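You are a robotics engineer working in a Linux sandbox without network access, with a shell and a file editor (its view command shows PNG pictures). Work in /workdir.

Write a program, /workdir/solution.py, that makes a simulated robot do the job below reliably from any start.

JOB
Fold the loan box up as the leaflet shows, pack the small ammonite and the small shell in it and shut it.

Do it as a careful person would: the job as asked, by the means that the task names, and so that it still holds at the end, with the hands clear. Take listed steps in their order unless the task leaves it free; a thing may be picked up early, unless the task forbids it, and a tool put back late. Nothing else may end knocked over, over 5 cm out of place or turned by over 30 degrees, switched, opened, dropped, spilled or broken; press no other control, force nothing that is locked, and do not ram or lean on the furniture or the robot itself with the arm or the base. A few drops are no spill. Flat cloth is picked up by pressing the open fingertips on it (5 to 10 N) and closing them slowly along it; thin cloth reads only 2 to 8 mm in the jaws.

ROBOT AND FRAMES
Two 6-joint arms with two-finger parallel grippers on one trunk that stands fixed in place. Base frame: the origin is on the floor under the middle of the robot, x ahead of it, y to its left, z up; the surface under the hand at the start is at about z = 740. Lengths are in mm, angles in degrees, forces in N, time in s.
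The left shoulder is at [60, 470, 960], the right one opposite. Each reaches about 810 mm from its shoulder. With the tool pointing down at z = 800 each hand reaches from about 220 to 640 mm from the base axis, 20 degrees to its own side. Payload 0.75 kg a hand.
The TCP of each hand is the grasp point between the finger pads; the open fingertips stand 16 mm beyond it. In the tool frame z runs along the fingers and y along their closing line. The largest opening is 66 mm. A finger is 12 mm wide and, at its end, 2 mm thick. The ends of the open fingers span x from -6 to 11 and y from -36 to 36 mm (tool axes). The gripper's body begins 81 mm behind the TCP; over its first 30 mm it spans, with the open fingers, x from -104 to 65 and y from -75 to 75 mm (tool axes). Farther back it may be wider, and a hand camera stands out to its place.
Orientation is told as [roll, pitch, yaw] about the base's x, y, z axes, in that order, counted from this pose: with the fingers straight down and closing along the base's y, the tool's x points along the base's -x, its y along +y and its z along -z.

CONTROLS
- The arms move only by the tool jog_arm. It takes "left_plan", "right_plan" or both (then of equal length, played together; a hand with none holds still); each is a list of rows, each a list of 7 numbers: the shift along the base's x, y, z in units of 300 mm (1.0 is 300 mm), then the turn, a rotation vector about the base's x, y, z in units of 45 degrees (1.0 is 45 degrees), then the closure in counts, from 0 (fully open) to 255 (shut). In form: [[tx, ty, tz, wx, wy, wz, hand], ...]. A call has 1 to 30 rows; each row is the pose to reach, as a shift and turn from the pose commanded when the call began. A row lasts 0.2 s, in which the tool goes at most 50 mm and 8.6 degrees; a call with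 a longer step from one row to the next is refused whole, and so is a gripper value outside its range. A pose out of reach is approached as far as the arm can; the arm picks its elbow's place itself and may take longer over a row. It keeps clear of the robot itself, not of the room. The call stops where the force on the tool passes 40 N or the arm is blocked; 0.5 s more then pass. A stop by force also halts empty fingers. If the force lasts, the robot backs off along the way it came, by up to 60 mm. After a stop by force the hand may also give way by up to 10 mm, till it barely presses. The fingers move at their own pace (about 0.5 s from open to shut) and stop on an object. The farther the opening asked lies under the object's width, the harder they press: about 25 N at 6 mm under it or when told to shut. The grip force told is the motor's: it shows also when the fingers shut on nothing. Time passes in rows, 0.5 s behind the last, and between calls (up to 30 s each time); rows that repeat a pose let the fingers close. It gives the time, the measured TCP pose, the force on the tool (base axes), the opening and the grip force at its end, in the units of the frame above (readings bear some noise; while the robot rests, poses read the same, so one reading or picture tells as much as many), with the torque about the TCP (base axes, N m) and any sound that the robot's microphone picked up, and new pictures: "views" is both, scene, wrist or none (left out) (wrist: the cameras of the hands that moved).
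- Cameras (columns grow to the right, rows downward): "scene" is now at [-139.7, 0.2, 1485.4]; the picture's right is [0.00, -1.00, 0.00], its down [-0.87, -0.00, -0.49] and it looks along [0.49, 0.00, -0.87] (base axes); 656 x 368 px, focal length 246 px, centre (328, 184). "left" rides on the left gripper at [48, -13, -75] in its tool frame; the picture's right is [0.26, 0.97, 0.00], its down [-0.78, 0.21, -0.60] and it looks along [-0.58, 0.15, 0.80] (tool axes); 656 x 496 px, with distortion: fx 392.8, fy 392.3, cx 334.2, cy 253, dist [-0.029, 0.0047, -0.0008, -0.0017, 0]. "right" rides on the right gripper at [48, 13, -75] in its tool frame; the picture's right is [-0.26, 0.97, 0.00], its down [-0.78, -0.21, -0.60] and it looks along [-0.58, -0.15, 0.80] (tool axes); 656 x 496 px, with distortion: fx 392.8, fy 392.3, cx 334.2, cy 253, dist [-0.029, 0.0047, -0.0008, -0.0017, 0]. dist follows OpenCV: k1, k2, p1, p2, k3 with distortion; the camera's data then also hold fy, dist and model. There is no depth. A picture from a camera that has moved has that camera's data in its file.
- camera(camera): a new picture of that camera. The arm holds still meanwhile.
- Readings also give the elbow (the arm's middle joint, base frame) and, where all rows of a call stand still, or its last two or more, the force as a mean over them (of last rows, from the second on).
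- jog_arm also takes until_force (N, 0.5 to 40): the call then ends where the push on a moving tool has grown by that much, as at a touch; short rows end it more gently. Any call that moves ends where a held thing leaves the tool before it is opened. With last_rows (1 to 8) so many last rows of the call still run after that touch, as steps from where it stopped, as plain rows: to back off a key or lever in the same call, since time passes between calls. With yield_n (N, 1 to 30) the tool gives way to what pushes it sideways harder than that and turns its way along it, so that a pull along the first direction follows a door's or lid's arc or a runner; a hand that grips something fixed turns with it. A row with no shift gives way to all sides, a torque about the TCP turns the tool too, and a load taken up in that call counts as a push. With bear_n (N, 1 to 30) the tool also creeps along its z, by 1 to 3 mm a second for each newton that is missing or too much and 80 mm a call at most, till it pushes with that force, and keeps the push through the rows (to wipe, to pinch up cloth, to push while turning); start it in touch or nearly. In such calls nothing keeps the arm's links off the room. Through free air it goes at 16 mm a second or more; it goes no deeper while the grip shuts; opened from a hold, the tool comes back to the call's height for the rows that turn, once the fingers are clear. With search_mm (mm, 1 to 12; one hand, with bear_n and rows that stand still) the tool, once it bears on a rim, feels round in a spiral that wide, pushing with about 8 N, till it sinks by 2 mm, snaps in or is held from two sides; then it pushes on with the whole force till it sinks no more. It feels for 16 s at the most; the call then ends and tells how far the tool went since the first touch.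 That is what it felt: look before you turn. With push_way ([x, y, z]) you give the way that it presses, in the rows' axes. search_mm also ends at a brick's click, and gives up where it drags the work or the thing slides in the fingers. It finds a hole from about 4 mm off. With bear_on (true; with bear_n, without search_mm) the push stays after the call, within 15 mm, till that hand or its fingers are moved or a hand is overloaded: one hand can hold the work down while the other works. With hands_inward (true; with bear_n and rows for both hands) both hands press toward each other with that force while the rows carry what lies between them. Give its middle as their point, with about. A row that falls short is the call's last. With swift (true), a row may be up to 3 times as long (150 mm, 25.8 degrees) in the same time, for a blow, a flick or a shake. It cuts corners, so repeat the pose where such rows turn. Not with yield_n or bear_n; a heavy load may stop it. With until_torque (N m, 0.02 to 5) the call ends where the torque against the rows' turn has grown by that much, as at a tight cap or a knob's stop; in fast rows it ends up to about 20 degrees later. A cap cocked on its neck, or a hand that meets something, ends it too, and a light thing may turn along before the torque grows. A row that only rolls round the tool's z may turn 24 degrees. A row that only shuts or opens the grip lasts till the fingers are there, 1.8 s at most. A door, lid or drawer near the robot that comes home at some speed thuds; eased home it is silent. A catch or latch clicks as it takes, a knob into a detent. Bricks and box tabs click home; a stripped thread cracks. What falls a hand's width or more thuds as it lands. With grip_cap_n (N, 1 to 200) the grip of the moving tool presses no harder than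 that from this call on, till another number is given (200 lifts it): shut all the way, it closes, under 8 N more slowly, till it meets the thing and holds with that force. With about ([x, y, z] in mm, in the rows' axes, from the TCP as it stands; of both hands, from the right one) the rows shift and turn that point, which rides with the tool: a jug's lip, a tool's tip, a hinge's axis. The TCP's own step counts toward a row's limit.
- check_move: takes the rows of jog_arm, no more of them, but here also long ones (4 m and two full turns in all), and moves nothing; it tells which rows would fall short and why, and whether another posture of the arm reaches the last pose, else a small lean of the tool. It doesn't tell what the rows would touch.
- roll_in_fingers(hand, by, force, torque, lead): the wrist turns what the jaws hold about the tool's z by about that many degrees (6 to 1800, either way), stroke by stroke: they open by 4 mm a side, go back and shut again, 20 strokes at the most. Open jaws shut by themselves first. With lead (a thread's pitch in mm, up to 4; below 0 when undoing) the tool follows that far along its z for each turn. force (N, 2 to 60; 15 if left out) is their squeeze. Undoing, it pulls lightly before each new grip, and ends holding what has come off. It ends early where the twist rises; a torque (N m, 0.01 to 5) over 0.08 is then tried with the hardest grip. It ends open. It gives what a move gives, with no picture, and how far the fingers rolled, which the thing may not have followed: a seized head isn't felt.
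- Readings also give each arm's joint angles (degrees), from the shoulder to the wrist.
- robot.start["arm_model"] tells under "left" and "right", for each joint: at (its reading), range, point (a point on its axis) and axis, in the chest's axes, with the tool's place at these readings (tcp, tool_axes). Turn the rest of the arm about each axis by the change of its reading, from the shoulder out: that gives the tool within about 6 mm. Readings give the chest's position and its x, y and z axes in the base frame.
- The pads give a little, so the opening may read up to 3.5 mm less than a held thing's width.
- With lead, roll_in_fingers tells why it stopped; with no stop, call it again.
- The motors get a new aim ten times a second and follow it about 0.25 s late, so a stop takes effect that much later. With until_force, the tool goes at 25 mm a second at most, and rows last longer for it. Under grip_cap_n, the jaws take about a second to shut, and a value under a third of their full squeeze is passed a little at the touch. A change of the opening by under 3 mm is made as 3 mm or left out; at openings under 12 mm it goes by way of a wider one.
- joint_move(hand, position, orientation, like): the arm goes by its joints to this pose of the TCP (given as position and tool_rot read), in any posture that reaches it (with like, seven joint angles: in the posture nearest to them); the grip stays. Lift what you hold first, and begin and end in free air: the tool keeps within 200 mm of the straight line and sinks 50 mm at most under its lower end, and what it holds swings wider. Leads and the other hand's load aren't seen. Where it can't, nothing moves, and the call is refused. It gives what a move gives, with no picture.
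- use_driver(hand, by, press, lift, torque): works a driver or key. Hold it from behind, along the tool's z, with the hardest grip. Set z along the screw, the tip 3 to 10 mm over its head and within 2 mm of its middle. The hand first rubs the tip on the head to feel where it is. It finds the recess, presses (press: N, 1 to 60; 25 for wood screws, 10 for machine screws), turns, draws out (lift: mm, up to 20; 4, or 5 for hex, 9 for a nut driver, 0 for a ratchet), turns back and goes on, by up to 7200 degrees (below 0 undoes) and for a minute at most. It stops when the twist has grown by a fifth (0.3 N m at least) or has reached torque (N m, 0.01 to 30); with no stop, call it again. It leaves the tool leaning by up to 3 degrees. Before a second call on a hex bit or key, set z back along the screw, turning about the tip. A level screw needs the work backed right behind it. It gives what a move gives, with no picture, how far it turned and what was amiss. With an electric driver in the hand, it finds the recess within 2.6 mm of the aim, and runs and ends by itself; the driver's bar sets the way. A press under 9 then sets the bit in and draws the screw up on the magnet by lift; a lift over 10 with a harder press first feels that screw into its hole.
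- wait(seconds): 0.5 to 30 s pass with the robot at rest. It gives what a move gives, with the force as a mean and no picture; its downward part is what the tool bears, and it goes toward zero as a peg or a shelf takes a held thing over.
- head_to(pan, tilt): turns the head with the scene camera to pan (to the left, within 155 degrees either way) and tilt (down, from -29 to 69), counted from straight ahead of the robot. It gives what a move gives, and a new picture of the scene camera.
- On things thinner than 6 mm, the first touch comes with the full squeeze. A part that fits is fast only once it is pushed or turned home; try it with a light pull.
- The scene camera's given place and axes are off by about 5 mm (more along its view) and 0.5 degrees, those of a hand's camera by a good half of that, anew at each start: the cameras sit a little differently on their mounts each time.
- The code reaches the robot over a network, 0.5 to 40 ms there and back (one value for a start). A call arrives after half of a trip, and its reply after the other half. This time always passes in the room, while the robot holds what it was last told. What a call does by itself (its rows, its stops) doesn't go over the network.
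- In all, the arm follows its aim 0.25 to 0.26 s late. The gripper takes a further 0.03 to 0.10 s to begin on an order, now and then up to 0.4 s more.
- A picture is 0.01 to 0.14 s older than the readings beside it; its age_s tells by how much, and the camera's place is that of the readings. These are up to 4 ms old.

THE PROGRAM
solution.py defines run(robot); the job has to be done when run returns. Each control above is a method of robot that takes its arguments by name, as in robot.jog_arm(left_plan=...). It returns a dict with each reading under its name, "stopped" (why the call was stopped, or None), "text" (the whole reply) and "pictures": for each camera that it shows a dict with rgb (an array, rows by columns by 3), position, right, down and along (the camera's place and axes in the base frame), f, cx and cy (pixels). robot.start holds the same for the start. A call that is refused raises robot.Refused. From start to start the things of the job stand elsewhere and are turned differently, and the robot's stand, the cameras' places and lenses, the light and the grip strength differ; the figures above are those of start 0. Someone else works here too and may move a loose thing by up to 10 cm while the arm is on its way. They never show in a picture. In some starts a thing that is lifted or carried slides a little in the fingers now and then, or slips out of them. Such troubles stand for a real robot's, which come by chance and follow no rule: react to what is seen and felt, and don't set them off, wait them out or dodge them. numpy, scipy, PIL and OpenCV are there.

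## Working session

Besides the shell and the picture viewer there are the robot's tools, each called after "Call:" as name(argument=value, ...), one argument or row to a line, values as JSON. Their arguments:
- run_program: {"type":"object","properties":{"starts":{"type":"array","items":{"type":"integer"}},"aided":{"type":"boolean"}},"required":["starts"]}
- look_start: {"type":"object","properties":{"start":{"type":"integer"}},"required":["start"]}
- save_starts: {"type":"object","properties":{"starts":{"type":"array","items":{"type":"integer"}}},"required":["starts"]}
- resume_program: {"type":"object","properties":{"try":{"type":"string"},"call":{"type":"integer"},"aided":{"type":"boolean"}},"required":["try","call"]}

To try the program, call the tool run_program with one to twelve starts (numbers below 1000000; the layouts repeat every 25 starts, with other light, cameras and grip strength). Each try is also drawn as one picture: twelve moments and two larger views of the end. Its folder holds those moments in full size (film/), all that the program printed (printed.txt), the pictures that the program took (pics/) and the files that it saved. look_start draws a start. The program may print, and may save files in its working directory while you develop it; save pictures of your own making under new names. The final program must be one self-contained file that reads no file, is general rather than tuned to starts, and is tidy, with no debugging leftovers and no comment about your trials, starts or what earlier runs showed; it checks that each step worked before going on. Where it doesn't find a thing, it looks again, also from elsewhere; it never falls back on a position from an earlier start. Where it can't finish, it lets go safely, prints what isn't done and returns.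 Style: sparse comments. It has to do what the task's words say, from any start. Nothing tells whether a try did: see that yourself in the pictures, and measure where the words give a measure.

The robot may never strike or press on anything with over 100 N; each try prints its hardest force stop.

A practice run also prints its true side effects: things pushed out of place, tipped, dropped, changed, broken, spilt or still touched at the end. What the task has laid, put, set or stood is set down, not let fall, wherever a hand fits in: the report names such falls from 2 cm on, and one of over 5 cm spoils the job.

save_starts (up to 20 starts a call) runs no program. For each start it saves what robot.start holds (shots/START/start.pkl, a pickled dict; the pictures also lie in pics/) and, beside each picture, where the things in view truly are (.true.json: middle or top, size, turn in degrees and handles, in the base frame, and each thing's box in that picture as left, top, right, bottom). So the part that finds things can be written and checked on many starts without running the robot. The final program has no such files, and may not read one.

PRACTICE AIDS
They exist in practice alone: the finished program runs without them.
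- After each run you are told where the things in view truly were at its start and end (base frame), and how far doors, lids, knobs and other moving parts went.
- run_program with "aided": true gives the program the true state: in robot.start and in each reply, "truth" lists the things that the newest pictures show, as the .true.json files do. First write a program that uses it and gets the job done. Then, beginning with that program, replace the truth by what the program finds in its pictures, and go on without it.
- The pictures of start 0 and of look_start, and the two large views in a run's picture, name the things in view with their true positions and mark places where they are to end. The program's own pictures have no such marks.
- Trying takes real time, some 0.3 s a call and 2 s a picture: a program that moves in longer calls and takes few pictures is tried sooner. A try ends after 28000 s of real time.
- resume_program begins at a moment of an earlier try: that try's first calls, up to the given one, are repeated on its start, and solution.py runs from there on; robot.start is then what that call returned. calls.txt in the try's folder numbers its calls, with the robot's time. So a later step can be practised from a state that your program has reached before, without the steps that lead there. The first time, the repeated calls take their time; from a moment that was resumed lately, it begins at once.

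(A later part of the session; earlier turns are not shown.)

```bash
cd /workdir && cat src/a_kin.py src/e_space.py src/f_hands.py
```

```text
"""Folds the loan box, packs the two fossils and shuts it. Lengths in mm, forces in N."""
import re
from contextlib import contextmanager, suppress

import cv2
import numpy as np
from scipy.ndimage import map_coordinates
from scipy.spatial.transform import Rotation

TABLE = 740.0
HANDS = ("left", "right")
X, Y, Z = np.eye(3)
rad, deg = np.radians, np.degrees


class Trouble(Exception):
    """A step cannot be finished."""


def vec(*v):
    return np.array(v, float)


def unit(v):
    return v / np.linalg.norm(v, axis=-1, keepdims=True)


def rot(w):
    return cv2.Rodrigues(np.asarray(w, float))[0]


def rotvec(R):
    return Rotation.from_matrix(R).as_rotvec()


def angle_between(A, B):
    return np.arccos(np.clip(((A * B).sum() - 1) / 2, -1, 1))


def wrap(a):
    return (a + np.pi) % (2 * np.pi) - np.pi


# ---------------------------------------------------------------- kinematics

SIDE = {"left": -1, "right": 1}
UPPER_ARM, ELBOW_BEND, FOREARM, HAND = 305.94, np.arctan2(60, 300), 300.0, 199.7
WRIST_TO_TOOL = np.array([[0, 0, 1.0], [0, 1, 0], [-1, 0, 0]])
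DOWN = np.diag([-1.0, 1, -1])


def shoulder(hand):
    return vec(60, -470 * SIDE[hand], 960)


def chain(hand, q):
    """TCP, tool axes, and a point on and the direction of each joint's axis."""
    s, top = SIDE[hand], shoulder(hand)
    waist = rot(Z * s * q[0])
    elbow = top + waist @ rot(Y * (q[1] + ELBOW_BEND)) @ Z * UPPER_ARM
    fore = waist @ rot(Y * (q[1] + q[2] - np.pi / 2))
    wrist = elbow + fore[:, 0] * FOREARM
    rolled = fore @ rot(X * s * q[3])
    pitched = rolled @ rot(Y * q[4])
    R = pitched @ rot(X * s * q[5]) @ WRIST_TO_TOOL
    points = np.array([top, top, elbow, wrist, wrist, wrist])
    axes = np.array([s * Z, waist[:, 1], waist[:, 1], s * fore[:, 0], rolled[:, 1], s * pitched[:, 0]])
    return wrist + R[:, 2] * HAND, R, points, axes


def forward(hand, q):
    return chain(hand, q)[:2]


def inverse(hand, p, R):
    """Joint angles for a pose; beyond reach, those of the stretched arm."""
    s = SIDE[hand]
    d = p - R[:, 2] * HAND - shoulder(hand)
    azimuth, span = np.arctan2(d[1], d[0]), min(np.linalg.norm(d), UPPER_ARM + FOREARM - 0.1)
    lift = np.arccos((UPPER_ARM ** 2 + span ** 2 - FOREARM ** 2) / (2 * UPPER_ARM * span))
    bend = np.arccos((UPPER_ARM ** 2 + FOREARM ** 2 - span ** 2) / (2 * UPPER_ARM * FOREARM))
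    q1 = np.arctan2(np.hypot(d[0], d[1]), d[2]) - lift - ELBOW_BEND
    q2 = np.pi - bend + ELBOW_BEND
    M = (rot(Z * azimuth) @ rot(Y * (q1 + q2 - np.pi / 2))).T @ R @ WRIST_TO_TOOL.T
    return vec(s * azimuth, q1, q2, s * np.arctan2(M[1, 0], -M[2, 0]),
               np.arccos(np.clip(M[0, 0], -1, 1)), s * np.arctan2(M[0, 1], M[0, 2]))


def jacobian(hand, q):
    p, _, points, axes = chain(hand, q)
    return np.vstack([np.cross(axes, p - points).T, axes.T])


def weight_torques(hand, q):
    _, R, points, axes = chain(hand, q)
    links = ((0.8, points[1:3].mean(0), 2), (0.75, points[2:4].mean(0), 3), (0.9, points[3] + R @ vec(-15, 0, 90), 6))
    return sum((axes * np.cross(at - points, -9.81e-3 * kg * Z)).sum(1) * (np.arange(6) < n) for kg, at, n in links)


def read_pose(reply, hand):
    R = Rotation.from_euler("xyz", reply[hand + "_tool_rot"], degrees=True).as_matrix() @ DOWN
    return vec(*reply[hand + "_position"]), R


def tool_axes(pointing, closing):
    z = unit(vec(*pointing))
    y = unit(vec(*closing) - z * (z @ closing))
    return np.column_stack([np.cross(y, z), y, z])


# ---------------------------------------------------------------- keeping clear

class Blocks:
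    """Boxes, given by opposite corners in one frame."""

    def __init__(self, corners, origin=np.zeros(3), axes=np.eye(3)):
        corners = np.array(corners, float).reshape(-1, 2, 3)
        self.middle, self.half = corners.mean(1), np.abs(corners[:, 1] - corners[:, 0]) / 2
        self.origin, self.axes = origin, axes

    def distance(self, points):
        beyond = np.abs(((points - self.origin) @ self.axes)[:, None] - self.middle) - self.half
        return (np.linalg.norm(np.maximum(beyond, 0), axis=2) + np.minimum(beyond.max(2), 0)).min(initial=np.inf)


BODY = [((-36, -78, -102), (28, 78, -71)), ((-112, -25, -135), (0, 25, -96)),
        ((28, -26, -100), (65, 26, -67)), ((-27, -27, -215), (27, 27, -100))]
FINGER = [((-3, 0, 2), (10, 6, 16)), ((-9, 0, -15), (14, 13, 2)), ((-18, 0, -32), (20, 20, -15)),
          ((-27, 0, -71), (27, 27, -32))]


def edge_points(corners, spacing=16):
    points = []
    for low, high in corners:
        lines = [np.linspace(a, b, int((b - a) / spacing) + 2) for a, b in zip(low, high)]
        grid = np.stack(np.meshgrid(*lines), -1).reshape(-1, 3)
        points.append(grid[((grid == low) | (grid == high)).sum(1) >= 2])
    return np.vstack(points)


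BODY_POINTS, FINGER_POINTS = edge_points(BODY), edge_points(FINGER)


def hand_points(pose):
    finger = FINGER_POINTS + Y * pose.gap / 2
    return pose.p + np.vstack([BODY_POINTS, finger, finger * (1, -1, 1)]) @ pose.R.T


def hand_blocks(pose):
    finger = np.array(FINGER) + Y * pose.gap / 2
    return Blocks([*BODY, *finger, *finger * (1, -1, 1)], pose.p, pose.R)


def hands_apart(a, b):
    return min(hand_blocks(a).distance(hand_points(b)), hand_blocks(b).distance(hand_points(a)))


PLATFORM = Blocks([((-300, -560, 0), (190, 560, 833))])


def room_for(pose):
    """How far a hand stays from the robot's platform and from the leaflet that leans back behind the work."""
    points = hand_points(pose)
    return min(PLATFORM.distance(points), (530 + 0.7 * (points[:, 2] - TABLE) - points[:, 0]).min())


# ---------------------------------------------------------------- getting about

OTHER = {"left": "right", "right": "left"}
INWARD = {"left": -Y, "right": Y}
PARKED = {"left": Pose((300, 430, 960), DOWN), "right": Pose((300, -430, 960), DOWN)}
BLANK_MIDDLE = vec(0, 56, 0)
BLANK_SPOTS = [*((0, y) for y in (-150, -95, -30, 30, 95, 150, 210, 265)),
               *((x, y) for x in (-105, 105) for y in (-95, 0, 95)),
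               *((x, y) for x in (-55, 55) for y in (-145, 150, 220))]
TRAY_SPOTS = [(0, 30), (0, 200)]


def level(direction):
    return unit(direction * (1, 1, 0))


def retries(count, failure):
    """Numbers the attempts at something, and gives up after the last."""
    yield from range(count)
    raise Trouble(failure)


class Hands:
    """What the two hands do at every step: travel, look, hold the box down and shift it."""

    def __init__(self, robot):
        self.rig = Rig(robot)
        self.world = self.rig.world
        self.random = np.random.default_rng(0)
        self.holder = None
        self.border = np.zeros((0, 3))

    def margin(self, point):
        """How far a point lies from the mat's border."""
        return np.linalg.norm((self.border - point)[:, :2], axis=1).min(initial=500)

    def on_box(self, x, y, z=CARD / 2):
        origin, axes = self.world.box()
        return origin + axes @ vec(x, y, z)

    def reaches(self, hand, pose):
        q = self.world.joints(hand, pose.p, pose.R)
        return (JOINT_LOW < q).all() and (q < JOINT_HIGH).all()

    def fits(self, hand, pose):
        return self.reaches(hand, pose) and room_for(pose) > 20 and hands_apart(pose, self.rig.goal[OTHER[hand]]) > 20

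    def travel(self, hand, pose):
        """Goes up, across and down to a pose; by way of the arm's own side if the other hand is near."""
        frames = list(self.world.frames().values())
        top = max(TABLE + 55, *((solid @ frames[i][0][2]).max() + frames[i][1][2] for i, solid in SOLIDS))
        a, b = (s.shifted(Z * max(0, top + 45 - s.p[2])) for s in (self.rig.goal[hand], pose))
        other = self.rig.goal[OTHER[hand]]
        for aside in (0, 80, 160):
            c, d = (s.shifted(-INWARD[hand] * aside) for s in (a, b))
            if all(hands_apart(s, other) > 15 for s in self.rig.between(hand, c, d, 40)[:-1]):
                break
        self.rig.move(hand, *((a, c, d, b, pose) if aside else (a, b, pose)), step=40)

    def park(self, *hands):
        for hand in hands:
            if np.linalg.norm(self.rig.goal[hand].p - PARKED[hand].p) > 20:
                self.travel(hand, PARKED[hand])

    def withdraw(self, hand):
        """Opens the fingers a little and draws them back along their length."""
        goal = self.rig.goal[hand]
        gap = min(OPEN, self.rig.pose(hand).gap + 14)
        self.rig.push(hand, goal.shifted(gap=gap), goal.shifted(gap=gap), goal.shifted(gap=gap),
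                      goal.shifted(Z * 15 - goal.R[:, 2] * 35, gap), step=12, grip_cap_n=200)

    def release(self):
        self.holder = None
        for hand in HANDS:
            with suppress(Stopped):
                self.withdraw(hand)

    @contextmanager
    def attempt(self):
        """After a move that the robot ended early, both hands let go."""
        try:
            yield
        except Stopped:
            self.release()

    def take_in(self, view, hinges=()):
        """Fits the box to a view: near where it should be, else farther off, else with other angles."""
        world = self.world
        known = world.x.copy(), world.P.copy()
        for spread, reach, give in ((5, 30, 2.9), (50, 130, 2.9), (10, 50, 12)):
            world.assume_box(spread)
            for name in HINGES:
                if name not in hinges:
                    world.assume_fold(name, world.angle(name), give if world.angle(name) > 3 else give / 10)
            if world.update(view, reach):
                return True
            world.x, world.P = known[0].copy(), known[1].copy()
        return False

    def facing(self, hand, R, point, distance, raised=0.05):
        """The pose in which the hand's camera sees a point a little above the gap between the fingers."""
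        eye, axes = self.world.mount[hand]
        return Pose(point - R @ (eye + distance * unit(axes[:, 2] - raised * axes[:, 1])), R)

    def see(self, hand, spot=(0, 0), measure=(), check=(), enough=180):
        """Looks at a spot of the box, from other sides if need be, till the box and the hinges to measure are found."""
        world, found = self.world, False
        for turn, distance in ((0, 330), (50, 330), (-50, 330), (0, 430), (90, 380), (-90, 380)):
            heading = rot(Z * rad(turn)) @ INWARD[hand]
            pose = self.facing(hand, posture(heading, 0, np.cross(Z, heading)), self.on_box(*spot), distance)
            if not self.fits(hand, pose):
                continue
            self.travel(hand, pose)
            found |= self.take_in(self.rig.view(hand), (*measure, *check))
            if found and all(world.doubt(name) < max(3, (world.angle(name) - enough) / 2) for name in measure):
                return
        if not found and not self.take_in(self.rig.view("scene"), (*measure, *check)):
            raise Trouble("the box is not to be seen")

    def calibrate(self, hand, count):
        """Looks at the flat blank in many postures, from which the arm's and the camera's errors follow."""
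        poses, joints = [], []
        for _ in range(4000):
            spot = self.on_box(*self.random.uniform((-40, -100), (40, 200)))
            toward = rot(Z * self.random.uniform(-1.2, 1.2)) @ level(spot - shoulder(hand))
            R = posture(toward, self.random.uniform(0, 42), np.cross(Z, toward)) @ rot(Z * self.random.uniform(-3, 3))
            pose = self.facing(hand, R, spot, self.random.uniform(190, 330), 0.15)
            if unit(pose.p + R @ self.world.mount[hand][0] - spot)[2] > 0.65 and 840 < pose.p[2] < 1000 and pose.p[0] > 280 and self.fits(hand, pose):
                poses.append(pose)
                joints.append(self.world.joints(hand, pose.p, pose.R))
            if len(poses) == 80:
                break
        joints, chosen = np.array(joints) * (2, 2, 1, 1, 2, 1), [0]
        while len(chosen) < min(count, len(poses)):
            chosen.append(np.linalg.norm(joints[:, None] - joints[chosen], axis=2).min(1).argmax())
        seen = 0
        for i in sorted(chosen, key=lambda i: joints[i, 5]):
            self.travel(hand, poses[i])
            view = self.rig.view(hand)
            seen += self.world.update(view, 60) or self.take_in(view)
        self.park(hand)
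        return seen

    def hold(self, hand, x, y, force, lean=40, camera=-1, z=CARD / 2):
        """Presses a spot of the box onto the table; tells whether the hand had to move for that."""
        pose = touching(posture(INWARD[hand], lean, X, camera), self.on_box(x, y, z), gap=20)
        if self.holder and np.linalg.norm(self.rig.pose(hand).p - pose.p) < 15:
            return False
        self.let_go()
        self.make_way(hand, pose)
        self.travel(hand, pose.shifted(Z * 6))
        self.rig.settle(hand, 1.5)
        self.holder = hand, pose.shifted(push=-force * Z)
        self.rig.push(*self.holder, step=3)
        self.rig.rest(hand)
        return True

    def secure(self, hand, holding, *looking):
        """Holds the box down, and sees with the other hand that it lies under the fingers as meant."""
        for _ in retries(4, "the box does not stay under the fingers"):
            if not self.hold(hand, *holding):
                return
            self.see(OTHER[hand], *looking)

    def brace(self, force):
        """The holding hand's row for taking up a push of the working hand."""
        hand, pose = self.holder
        return pose.shifted(push=pose.push + force)

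    def let_go(self):
        if self.holder:
            hand, pose = self.holder
            self.holder = None
            self.rig.push(hand, pose.shifted(), *[pose.shifted(Z * 2, 12)] * 2, pose.shifted(Z * 30, 12))

    def make_way(self, hand, pose):
        """Sends the other hand to its own side if it is near where this one is to go."""
        other = self.rig.goal[OTHER[hand]]
        if min(hands_apart(other, pose.shifted(Z * up)) for up in (0, 80, 160)) < 50:
            self.travel(OTHER[hand], other.shifted(-INWARD[OTHER[hand]] * 150 + Z * 30))

    def arrange(self, x, y, supported=(0, 0), spots=TRAY_SPOTS, lean=20):
        """Drags the box to (x, y), lid to the right; farther right if its `supported` point would be off the mat."""
        self.let_go()
        point = vec(x, y, TABLE) - (*supported, 0)
        if self.margin(point) < 5:
            y -= next((shift for shift in range(0, 150, 5) if self.margin(point - shift * Y) > 10), 0)
        for n in retries(9, "the box does not follow the fingers"):
            error = vec(x, y, np.pi) - self.world.x[PLANAR]
            error[2] = wrap(error[2])
            if (np.abs(error) < vec(7, 12, rad(4)) * max(1, n / 4)).all():
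                return
            with self.attempt():
                self.drag(*self.plan_drag(error, spots, lean), 5.5 + 0.5 * n)
            self.see("right", (0, 40))

    def plan_drag(self, error, spots, lean):
        """Two fingertips' places on the box, for as much of the way as both hands reach."""
        start = self.world.x[PLANAR]
        middles = [vec(*pose[:2], TABLE + CARD) + rot(Z * pose[2]) @ BLANK_MIDDLE for pose in (start, start + error)]

        def carried(spot, share):
            middle = middles[0] + (middles[1] - middles[0]) * share
            return middle + rot(Z * (start[2] + error[2] * share)) @ (vec(*spot, 0) - BLANK_MIDDLE)

        def tracks(hand, share):
            for spot in spots:
                points = np.array([carried(spot, share * s) for s in np.linspace(0, 1, 5)])
                if points[:, 0].min() <= 265 or min(map(self.margin, points)) < 8:
                    continue
                toward = level(points[2] - shoulder(hand) + INWARD[hand] * 400)
                for less in (0, 10, 20):
                    R = posture(toward, lean - less, np.cross(Z, toward)) @ rot(Z * SIDE[hand] * np.pi / 2)
                    poses = [touching(R, point) for point in points]
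                    if all(self.reaches(hand, s) and room_for(s) > 12 for s in poses):
                        yield points, poses
                        break

        def worth(pair):
            (a, _), (b, _) = pair
            stretch = max(np.linalg.norm(p - shoulder(hand), axis=1).max() for p, hand in zip((a, b), HANDS))
            return min(np.linalg.norm(a[0] - b[0]), 200) - 0.5 * stretch

        for share in (1, 0.6, 0.35, 0.2):
            rights = list(tracks("right", share))
            for (_, left), (_, right) in sorted(((a, b) for a in tracks("left", share) for b in rights),
                                                key=worth, reverse=True):
                if min(map(hands_apart, left, right)) > 25 and (left[0].p - right[0].p)[1] > 0:
                    return {"left": left, "right": right}, (*carried((0, 0), share)[:2], start[2] + error[2] * share)
        raise Trouble("the box is out of reach")

    def drag(self, tracks, end, pull):
        rig = self.rig
        for hand, track in tracks.items():
            self.make_way(hand, track[0])
            self.travel(hand, track[0].shifted(Z * 6))
            rig.settle(hand, 2)
        count = 1 + int(max(np.linalg.norm(t[-1].p - t[0].p) for t in tracks.values()) / 28)
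        rows = {}
        for hand, track in tracks.items():
            push = pull * level(track[-1].p - track[0].p) - 10 * Z
            rows[hand] = [track[0].shifted(Z * 3), track[0], *(track[0].shifted(push=-f * Z) for f in (5, 10, 10)),
                          *(a.toward(b, (k + 1) / count).shifted(push=push)
                            for a, b in zip(track, track[1:]) for k in range(count)),
                          *(track[-1].shifted(push=-f * Z) for f in (10, 5, 0)),
                          *(track[-1].shifted(Z * up) for up in (5, 15, 35))]
        rig.play(rows, free=False)
        self.world.assume_box(8, end)
```

```bash
cd /workdir && sed -n 1,330p src/g_job.py
```

```text
# ---------------------------------------------------------------- the job

class Crease:
    """A hinge as it lies now; angles count from its parent's plane, in degrees."""

    def __init__(self, world, name, along=0.0, beyond=0.0):
        panel = PANELS[name]
        R, t = world.frames()[panel.parent]
        self.out, self.up = R @ panel.outward, R[:, 2]
        self.axis = np.cross(self.out, self.up)
        self.origin = t + R @ panel.pivot + along * self.axis + beyond * self.out

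    def ray(self, angle):
        return self.out * np.cos(rad(angle)) + self.up * np.sin(rad(angle))

    def at(self, r, angle):
        return self.origin + r * self.ray(angle)

    def turned(self, R, angle):
        return rot(self.axis * rad(angle)) @ R


FAR_PLACE, MID_PLACE, NEAR_PLACE = 345, 375, 397
TRAY_Y, LID_Y = 10, 115
WALL_STANDING = {name: (89.5, 1) for name in HINGES if name in ("top", "inner") or "side" in name or "front" in name}
SEATS = vec(-36, -6, 0), vec(36, -6, 0)
SHELF = vec(410, 270, TABLE + FOSSIL_HEIGHT / 2)


class Job(Hands):
    def steps(self):
        return [("find the box", self.find_box), ("clear a space for folding", self.clear_space),
                ("lay the blank straight", self.lay_straight), ("raise the sides", self.raise_sides),
                ("fold the ears in", self.fold_ears), ("raise the front wall", self.raise_front),
                ("lock the front wall", self.lock_front), ("raise the lid's wings and flap", self.raise_wings),
                ("pack the fossils", self.pack), ("shut the lid", self.shut)]

    def scene_views(self):
        """Pictures from the head, first straight ahead and then to the sides."""
        self.let_go()
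        self.park(*HANDS)
        for pan in (0, 25, -25):
            yield self.rig.view("scene", self.rig.robot.head_to(pan=pan, tilt=61))

    def find_box(self):
        for _ in retries(3, "the blank is not to be seen"):
            for view in self.scene_views():
                self.world.assume_box(15, self.world.find_box(view, self.world.x, 300, np.pi)[1][PLANAR])
                if self.world.update(view):
                    break
            if min(self.calibrate(hand, 7) for hand in HANDS) >= 4:
                return

    def lay_straight(self):
        self.see("right", (0, 40))
        self.arrange(FAR_PLACE, TRAY_Y - 15, spots=BLANK_SPOTS, lean=30)
        self.park("left")
        for hand in reversed(HANDS):
            self.calibrate(hand, 7)

    # ------------------------------------------------------------ fossils

    def mat_views(self):
        """Pictures from the head, and then from the hands."""
        yield from self.scene_views()
        for hand, x, y in (("left", 380, 250), ("left", 300, 100), ("left", 500, 100), ("right", 450, -150)):
            R = posture(INWARD[hand], 0, X)
            self.travel(hand, self.facing(hand, R, vec(x, y, TABLE), 380))
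            view = self.rig.view(hand)
            self.park(hand)
            yield view

    def fossils(self, count):
        """Where the fossils on the mat lie."""
        found = []
        for view in self.mat_views():
            found += [f for f in find_fossils(self.world, view) if all(np.linalg.norm(f - g) > 35 for g in found)]
            if len(found) >= count:
                break
        return found[:count]

    def in_the_way(self, fossil):
        return fossil[0] < 610 and fossil[1] < SHELF[1] - (28 if self.margin(SHELF) > 25 else 58)

    def clear_space(self):
        """Sets the fossils to the left of where the box is folded."""
        self.border = find_border(self.world, next(self.scene_views()))
        for _ in retries(8, "the fossils are not out of the way"):
            fossils = sorted(self.fossils(2), key=lambda fossil: (not self.in_the_way(fossil), fossil[1]))
            if len(fossils) < 2:
                continue
            if not self.in_the_way(fossils[0]):
                return
            with self.attempt():
                self.set_aside(*fossils)

    def grasps(self, fossil):
        """The hands and poses that reach a fossil, the most upright first."""
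        for lean in (0, 12, 24, 36, 45):
            for hand in HANDS if lean > 20 else ["left"]:
                toward = level(fossil - shoulder(hand))
                for turn in sorted(range(-90, 91, 15), key=abs):
                    heading = rot(Z * rad(turn)) @ toward
                    R = posture(heading, lean, np.cross(Z, heading))
                    pose = pinching(R, fossil + R[:, 2] * 6, gap=OPEN)
                    if self.reaches(hand, pose) and PLATFORM.distance(hand_points(pose)) > 12:
                        yield hand, pose

    def best_grasp(self, fossil, others):
        """The first grasp that keeps clear of the other fossils and the box's walls, else the one that nearly does."""
        walls = np.vstack([edge_points([PANELS[name].bounds], 8) @ R.T + t for name, (R, t) in self.world.frames().items()])
        walls = walls[walls[:, 2] > TABLE + 10]

        def clearance(grasp):
            hand = hand_blocks(grasp[1])
            return min(8, hand.distance(walls), hand.distance(np.reshape(others, (-1, 3))) - 26)

        grasp = max(self.grasps(fossil), key=clearance, default=None)
        if not grasp:
            raise Trouble("a fossil is out of reach")
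        return grasp

    def pick(self, fossil, others):
        """Takes a fossil after a last look from just above it; gives the hand and the fossil's middle, or None."""
        for _ in range(3):
            hand, pose = self.best_grasp(fossil, others)
            self.park(OTHER[hand])
            self.travel(hand, pose.shifted(-pose.R[:, 2] * 70))
            seen = [f for f in find_fossils(self.world, self.rig.view(hand)) if np.linalg.norm(f - fossil) < 40]
            if not seen:
                return None
            shift, fossil = seen[0] - fossil, seen[0]
            if np.linalg.norm(shift) < 20:
                break
        pose = pose.shifted(shift)
        self.rig.move(hand, pose.shifted(-pose.R[:, 2] * 30))
        self.rig.settle(hand, 2)
        self.rig.push(hand, pose, step=10)
        if self.rig.pose(hand).p[2] < pose.p[2] + 7 and 16 < self.rig.grip(hand, 0, 7, grip_cap_n=15) < 57:
            return hand, fossil
        self.withdraw(hand)
        return None

    def set_down(self, hand, pose):
        width = self.rig.pose(hand).gap
        self.rig.move(hand, pose.shifted(Z * 8), step=15)
        self.rig.settle(hand, 2)
        self.rig.push(hand, pose.shifted(-Z), step=4)
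        self.rig.grip(hand, min(OPEN, width + 12), 4, grip_cap_n=200)
        self.rig.move(hand, self.rig.goal[hand].shifted(Z * 70), step=15)

    def set_aside(self, fossil, other):
        taken = self.pick(fossil, [other])
        if not taken:
            return
        hand, fossil = taken
        held, frames = self.rig.goal[hand], self.world.frames()
        card = [Blocks(PANELS[name].bounds, t, R) for name, (R, t) in frames.items()]
        spots = [vec(x, y, fossil[2]) for x in np.arange(290, max(541, fossil[0]), 10) for y in range(-100, 281, 5)]
        for spot in sorted(spots, key=lambda spot: np.linalg.norm((spot - SHELF) * (0.1, 1, 0))):
            pose = held.shifted(spot - fossil)
            if (self.margin(spot) > 36 and np.linalg.norm(spot - other) > 95
                    and min(piece.distance(spot[None]) for piece in card) > 45
                    and self.reaches(hand, pose) and PLATFORM.distance(hand_points(pose)) > 12):
                self.rig.move(hand, held.shifted(Z * 30), pose.shifted(Z * 30), step=20)
                self.set_down(hand, pose)
                return
        self.set_down(hand, held)

    # ------------------------------------------------------------ folding with a fingertip

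    def edge_posture(self, hand, crease, lean, camera):
        """Fingers that open across a crease, tilted so that only the outer one reaches the table."""
        toward = crease.axis * np.sign(crease.axis @ (crease.origin - shoulder(hand)))
        return crease.turned(posture(toward, lean, crease.out, camera), -9)

    def pry(self, hand, R, crease, span, force, to=60):
        """Presses a fingertip against the edge of a flat panel and lifts the panel by friction."""
        rig, holder = self.rig, self.holder[0]

        def edge(angle, push=0.0, lift=0.0, off=0.0, up=-1.0):
            point = crease.at(span + off, angle) + Z * up
            return touching(R, point, lift * crease.ray(angle + 90) - push * crease.ray(angle), OPEN, crease.out)

        self.travel(hand, edge(0, off=8, up=4))
        rig.settle(hand)
        rig.play({hand: [edge(0, 0, -7, off=6)] * 2}, free=False)
        arc = [edge(0, force * k, lift) for k, lift in ((0.25, -6), (0.5, -5), (0.8, -4), (1, -4), (1, -2))]
        arc += [edge(angle, force, 4 * min(1, angle / 15)) for angle in range(3, to + 1, 3)]
        rig.play({hand: arc, holder: [self.brace(crease.out * force * k) for k in (0.1, 0.25, 0.4, 0.55)]}, free=False)
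        rig.play({hand: [edge(to, force * k, 3) for k in (0.65, 0.3, 0)] + [edge(to - 5, off=13)] * 2,
                  holder: [self.brace(crease.out * force * k) for k in (0.35, 0.15, 0)]}, free=False)

    def sweep(self, hand, R, crease, span, start, to, force, r, tilt=0.0):
        """Pushes a raised panel over with the outer finger, holds it there and lets it spring back."""
        def ride(angle, force):
            if angle > 60:
                return touching(crease.turned(R, -np.interp(angle, (90, 140), (0, tilt))),
                                crease.at(r, angle) - crease.ray(angle + 90) * CARD / 2, crease.ray(angle + 90) * force,
                                np.interp(angle, (60, 90, 130), (OPEN, 40, 14)), crease.out)
            depth = min(16, span * np.sin(rad(angle)) - 3)
            return touching(R, crease.at(span, angle) - crease.ray(80) * depth,
                            crease.ray(155) * force / np.sin(rad(min(90, angle + 25))), OPEN, crease.out)

        def arc(a, b, force):
            return [ride(angle, force) for angle in np.linspace(a, b, int(abs(b - a) / 10) + 2)]

        beside = ride(start, 0).shifted(crease.out * 12)
        if np.linalg.norm(self.rig.goal[hand].p - beside.p) > 110:
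            self.travel(hand, beside.shifted(Z * 20))
        self.rig.move(hand, beside, step=10)
        self.rig.push(hand, *arc(start, to, force))
        self.rig.robot.wait(seconds=5)
        self.rig.push(hand, *arc(to, 0.5 * to, 0))
        self.rig.move(hand, self.rig.goal[hand].shifted(Z * 45 + crease.out * 5))

    def fold(self, name, holding, to, least, force, lean, camera=-1, along=0.0, tilt=0.0):
        """Folds a panel up with the right hand, so far over that it springs back to about `least` degrees or more."""
        panel, world = PANELS[name], self.world
        spot = panel.pivot[:2] * (0.5, 0.9)
        ears = [ear for ear in HINGES if PANELS[ear].parent == name]
        for n in retries(6, f"the {name} does not stay up"):
            with self.attempt():
                self.secure("left", holding, spot, [name])
                crease, angle = Crease(world, name, along), world.angle(name)
                R = self.edge_posture("right", crease, lean, camera)
                if angle < 20:
                    self.pry("right", R, crease, panel.span, 17 + n)
                self.sweep("right", R, crease, panel.span, max(20, angle - 10), to, force, 0.75 * panel.span, tilt)
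            world.assume_fold(name, 0.59 * to, 35)
            for ear in ears:
                world.assume_fold(ear, -1, 4)
            self.see("right", spot, [name], ears, least)
            if world.angle(name) - world.doubt(name) > least - n:
                return
            if world.angle(name) > 0.45 * to:
                to, force = to + 2, force + 1

    def raise_sides(self):
        self.fold("far side", (45, -15, 24, 43), 145, 77, 5.5, 24)
        self.arrange(NEAR_PLACE, TRAY_Y, (135, -15))
        self.fold("near side", (-45, -15, 24, 43), 145, 77, 5.5, 20)

    # ------------------------------------------------------------ ears

    def turn_ear(self, hand, name):
        """Pinches an ear from above and turns it well past its place."""
        world, rig, side = self.world, self.rig, PANELS[name].parent
        world.assume_fold(side, 86, 5)
        crease, start = Crease(world, name), max(0, world.angle(name))
        R = tool_axes(-crease.axis * np.sign(crease.axis[2]), crease.up)

        def at(angle, gap=0.0):
            return pinching(crease.turned(R, angle), crease.at(36, angle), gap=gap)

        def roll(angle):
            return abs(world.joints(hand, at(angle).p, at(angle).R)[5])

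        if roll(75) > np.pi / 2:
            R = R * (-1, -1, 1)
        self.travel(hand, at(start, 40).shifted(Z * 35))
        rig.settle(hand, 1.5)
        rig.move(hand, at(start, 40), step=10)
        if rig.grip(hand, 0, 6, grip_cap_n=16) > 0.8:
            rig.play({hand: [at(angle) for angle in np.linspace(start, 150, 22)]}, free=False)
            rig.robot.wait(seconds=5)
            rig.play({hand: [at(angle) for angle in np.linspace(150, 88, 10)]}, free=False)
        rig.grip(hand, 26, 3, grip_cap_n=200)
        rig.move(hand, rig.goal[hand].shifted(Z * 50))

    def fold_ears(self):
        for end, hand, y in (("back", "right", -150), ("front", "left", 120)):
            self.arrange(MID_PLACE, TRAY_Y - 5, (0, y))
            for name in (f"far {end} ear", f"near {end} ear"):
                for _ in retries(4, f"the {name} does not stay in"):
                    with self.attempt():
                        self.secure(OTHER[hand], (0, y, 12))
                        self.turn_ear(hand, name)
                    self.world.assume_fold(name, 86, 30)
                    self.see(hand, check=[name])
                    if self.world.angle(name) > 55:
                        self.world.assume_fold(name, 86, 3)
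                        break

    # ------------------------------------------------------------ front wall

    def hold_tray(self):
        """The fingers also wedge the back ears apart, so that the front ones stand where the rim folds over them."""
        self.secure("right", (0, 40, 22, 45), (0, -60))

    def raise_front(self):
        world = self.world
        for n in retries(5, "the front wall does not stay up"):
            with self.attempt():
                self.hold_tray()
                crease = Crease(world, "front")
                R = self.edge_posture("left", crease, 0, -1)
                if world.angle("front") + world.angle("inner") < 8:
                    self.pry("left", R, Crease(world, "front", beyond=52.4), 50.8, 16 + n, 54)
                self.sweep("left", R, crease, 101, 7, 92, 2.5 + 0.5 * n, 86)
            world.assume_folds({"front": (41, 18), "top": (4, 3), "inner": (16, 8)})
            self.see("left", (0, -90), ["front", "inner"], ["top"])
            if world.angle("front") > 25:
                return

    def front_crease(self):
        """Where along the front wall the left hand works, and its tool axes for fingers that straddle the wall."""
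        crease = Crease(self.world, "front", 45)
        return crease, posture(X, 0, crease.out)

    def bend_rim(self):
        """Pinches the front wall where its rim begins, and creases the rim."""
        world, rig, hand = self.world, self.rig, "left"
        crease, R = self.front_crease()
        start = world.angle("front"), world.angle("top") + world.angle("inner") / 2

        def at(wall, rim, force=0.0, gap=0.0, back=0.0):
            point = crease.at(WALL, wall) + crease.ray(wall + rim) * (2 + back)
            return pinching(crease.turned(R, wall + rim - 90), point, -force * crease.ray(wall + 70), gap)

        self.travel(hand, at(*start, gap=44, back=70))
        rig.move(hand, at(*start, gap=44), step=12)
        rig.settle(hand, 1.5)
        if rig.grip(hand, 0, 6) > 0.8:
            rig.push(hand, at(30, 45, 4), at(12, 85, 6), at(8, 102, 6), step=9)
            rig.robot.wait(seconds=5)
            rig.push(hand, at(22, 85, 3), at(35, 66))
        rig.grip(hand, 30, 3)
        rig.move(hand, rig.goal[hand].shifted(-rig.goal[hand].R[:, 2] * 75), step=20)
```

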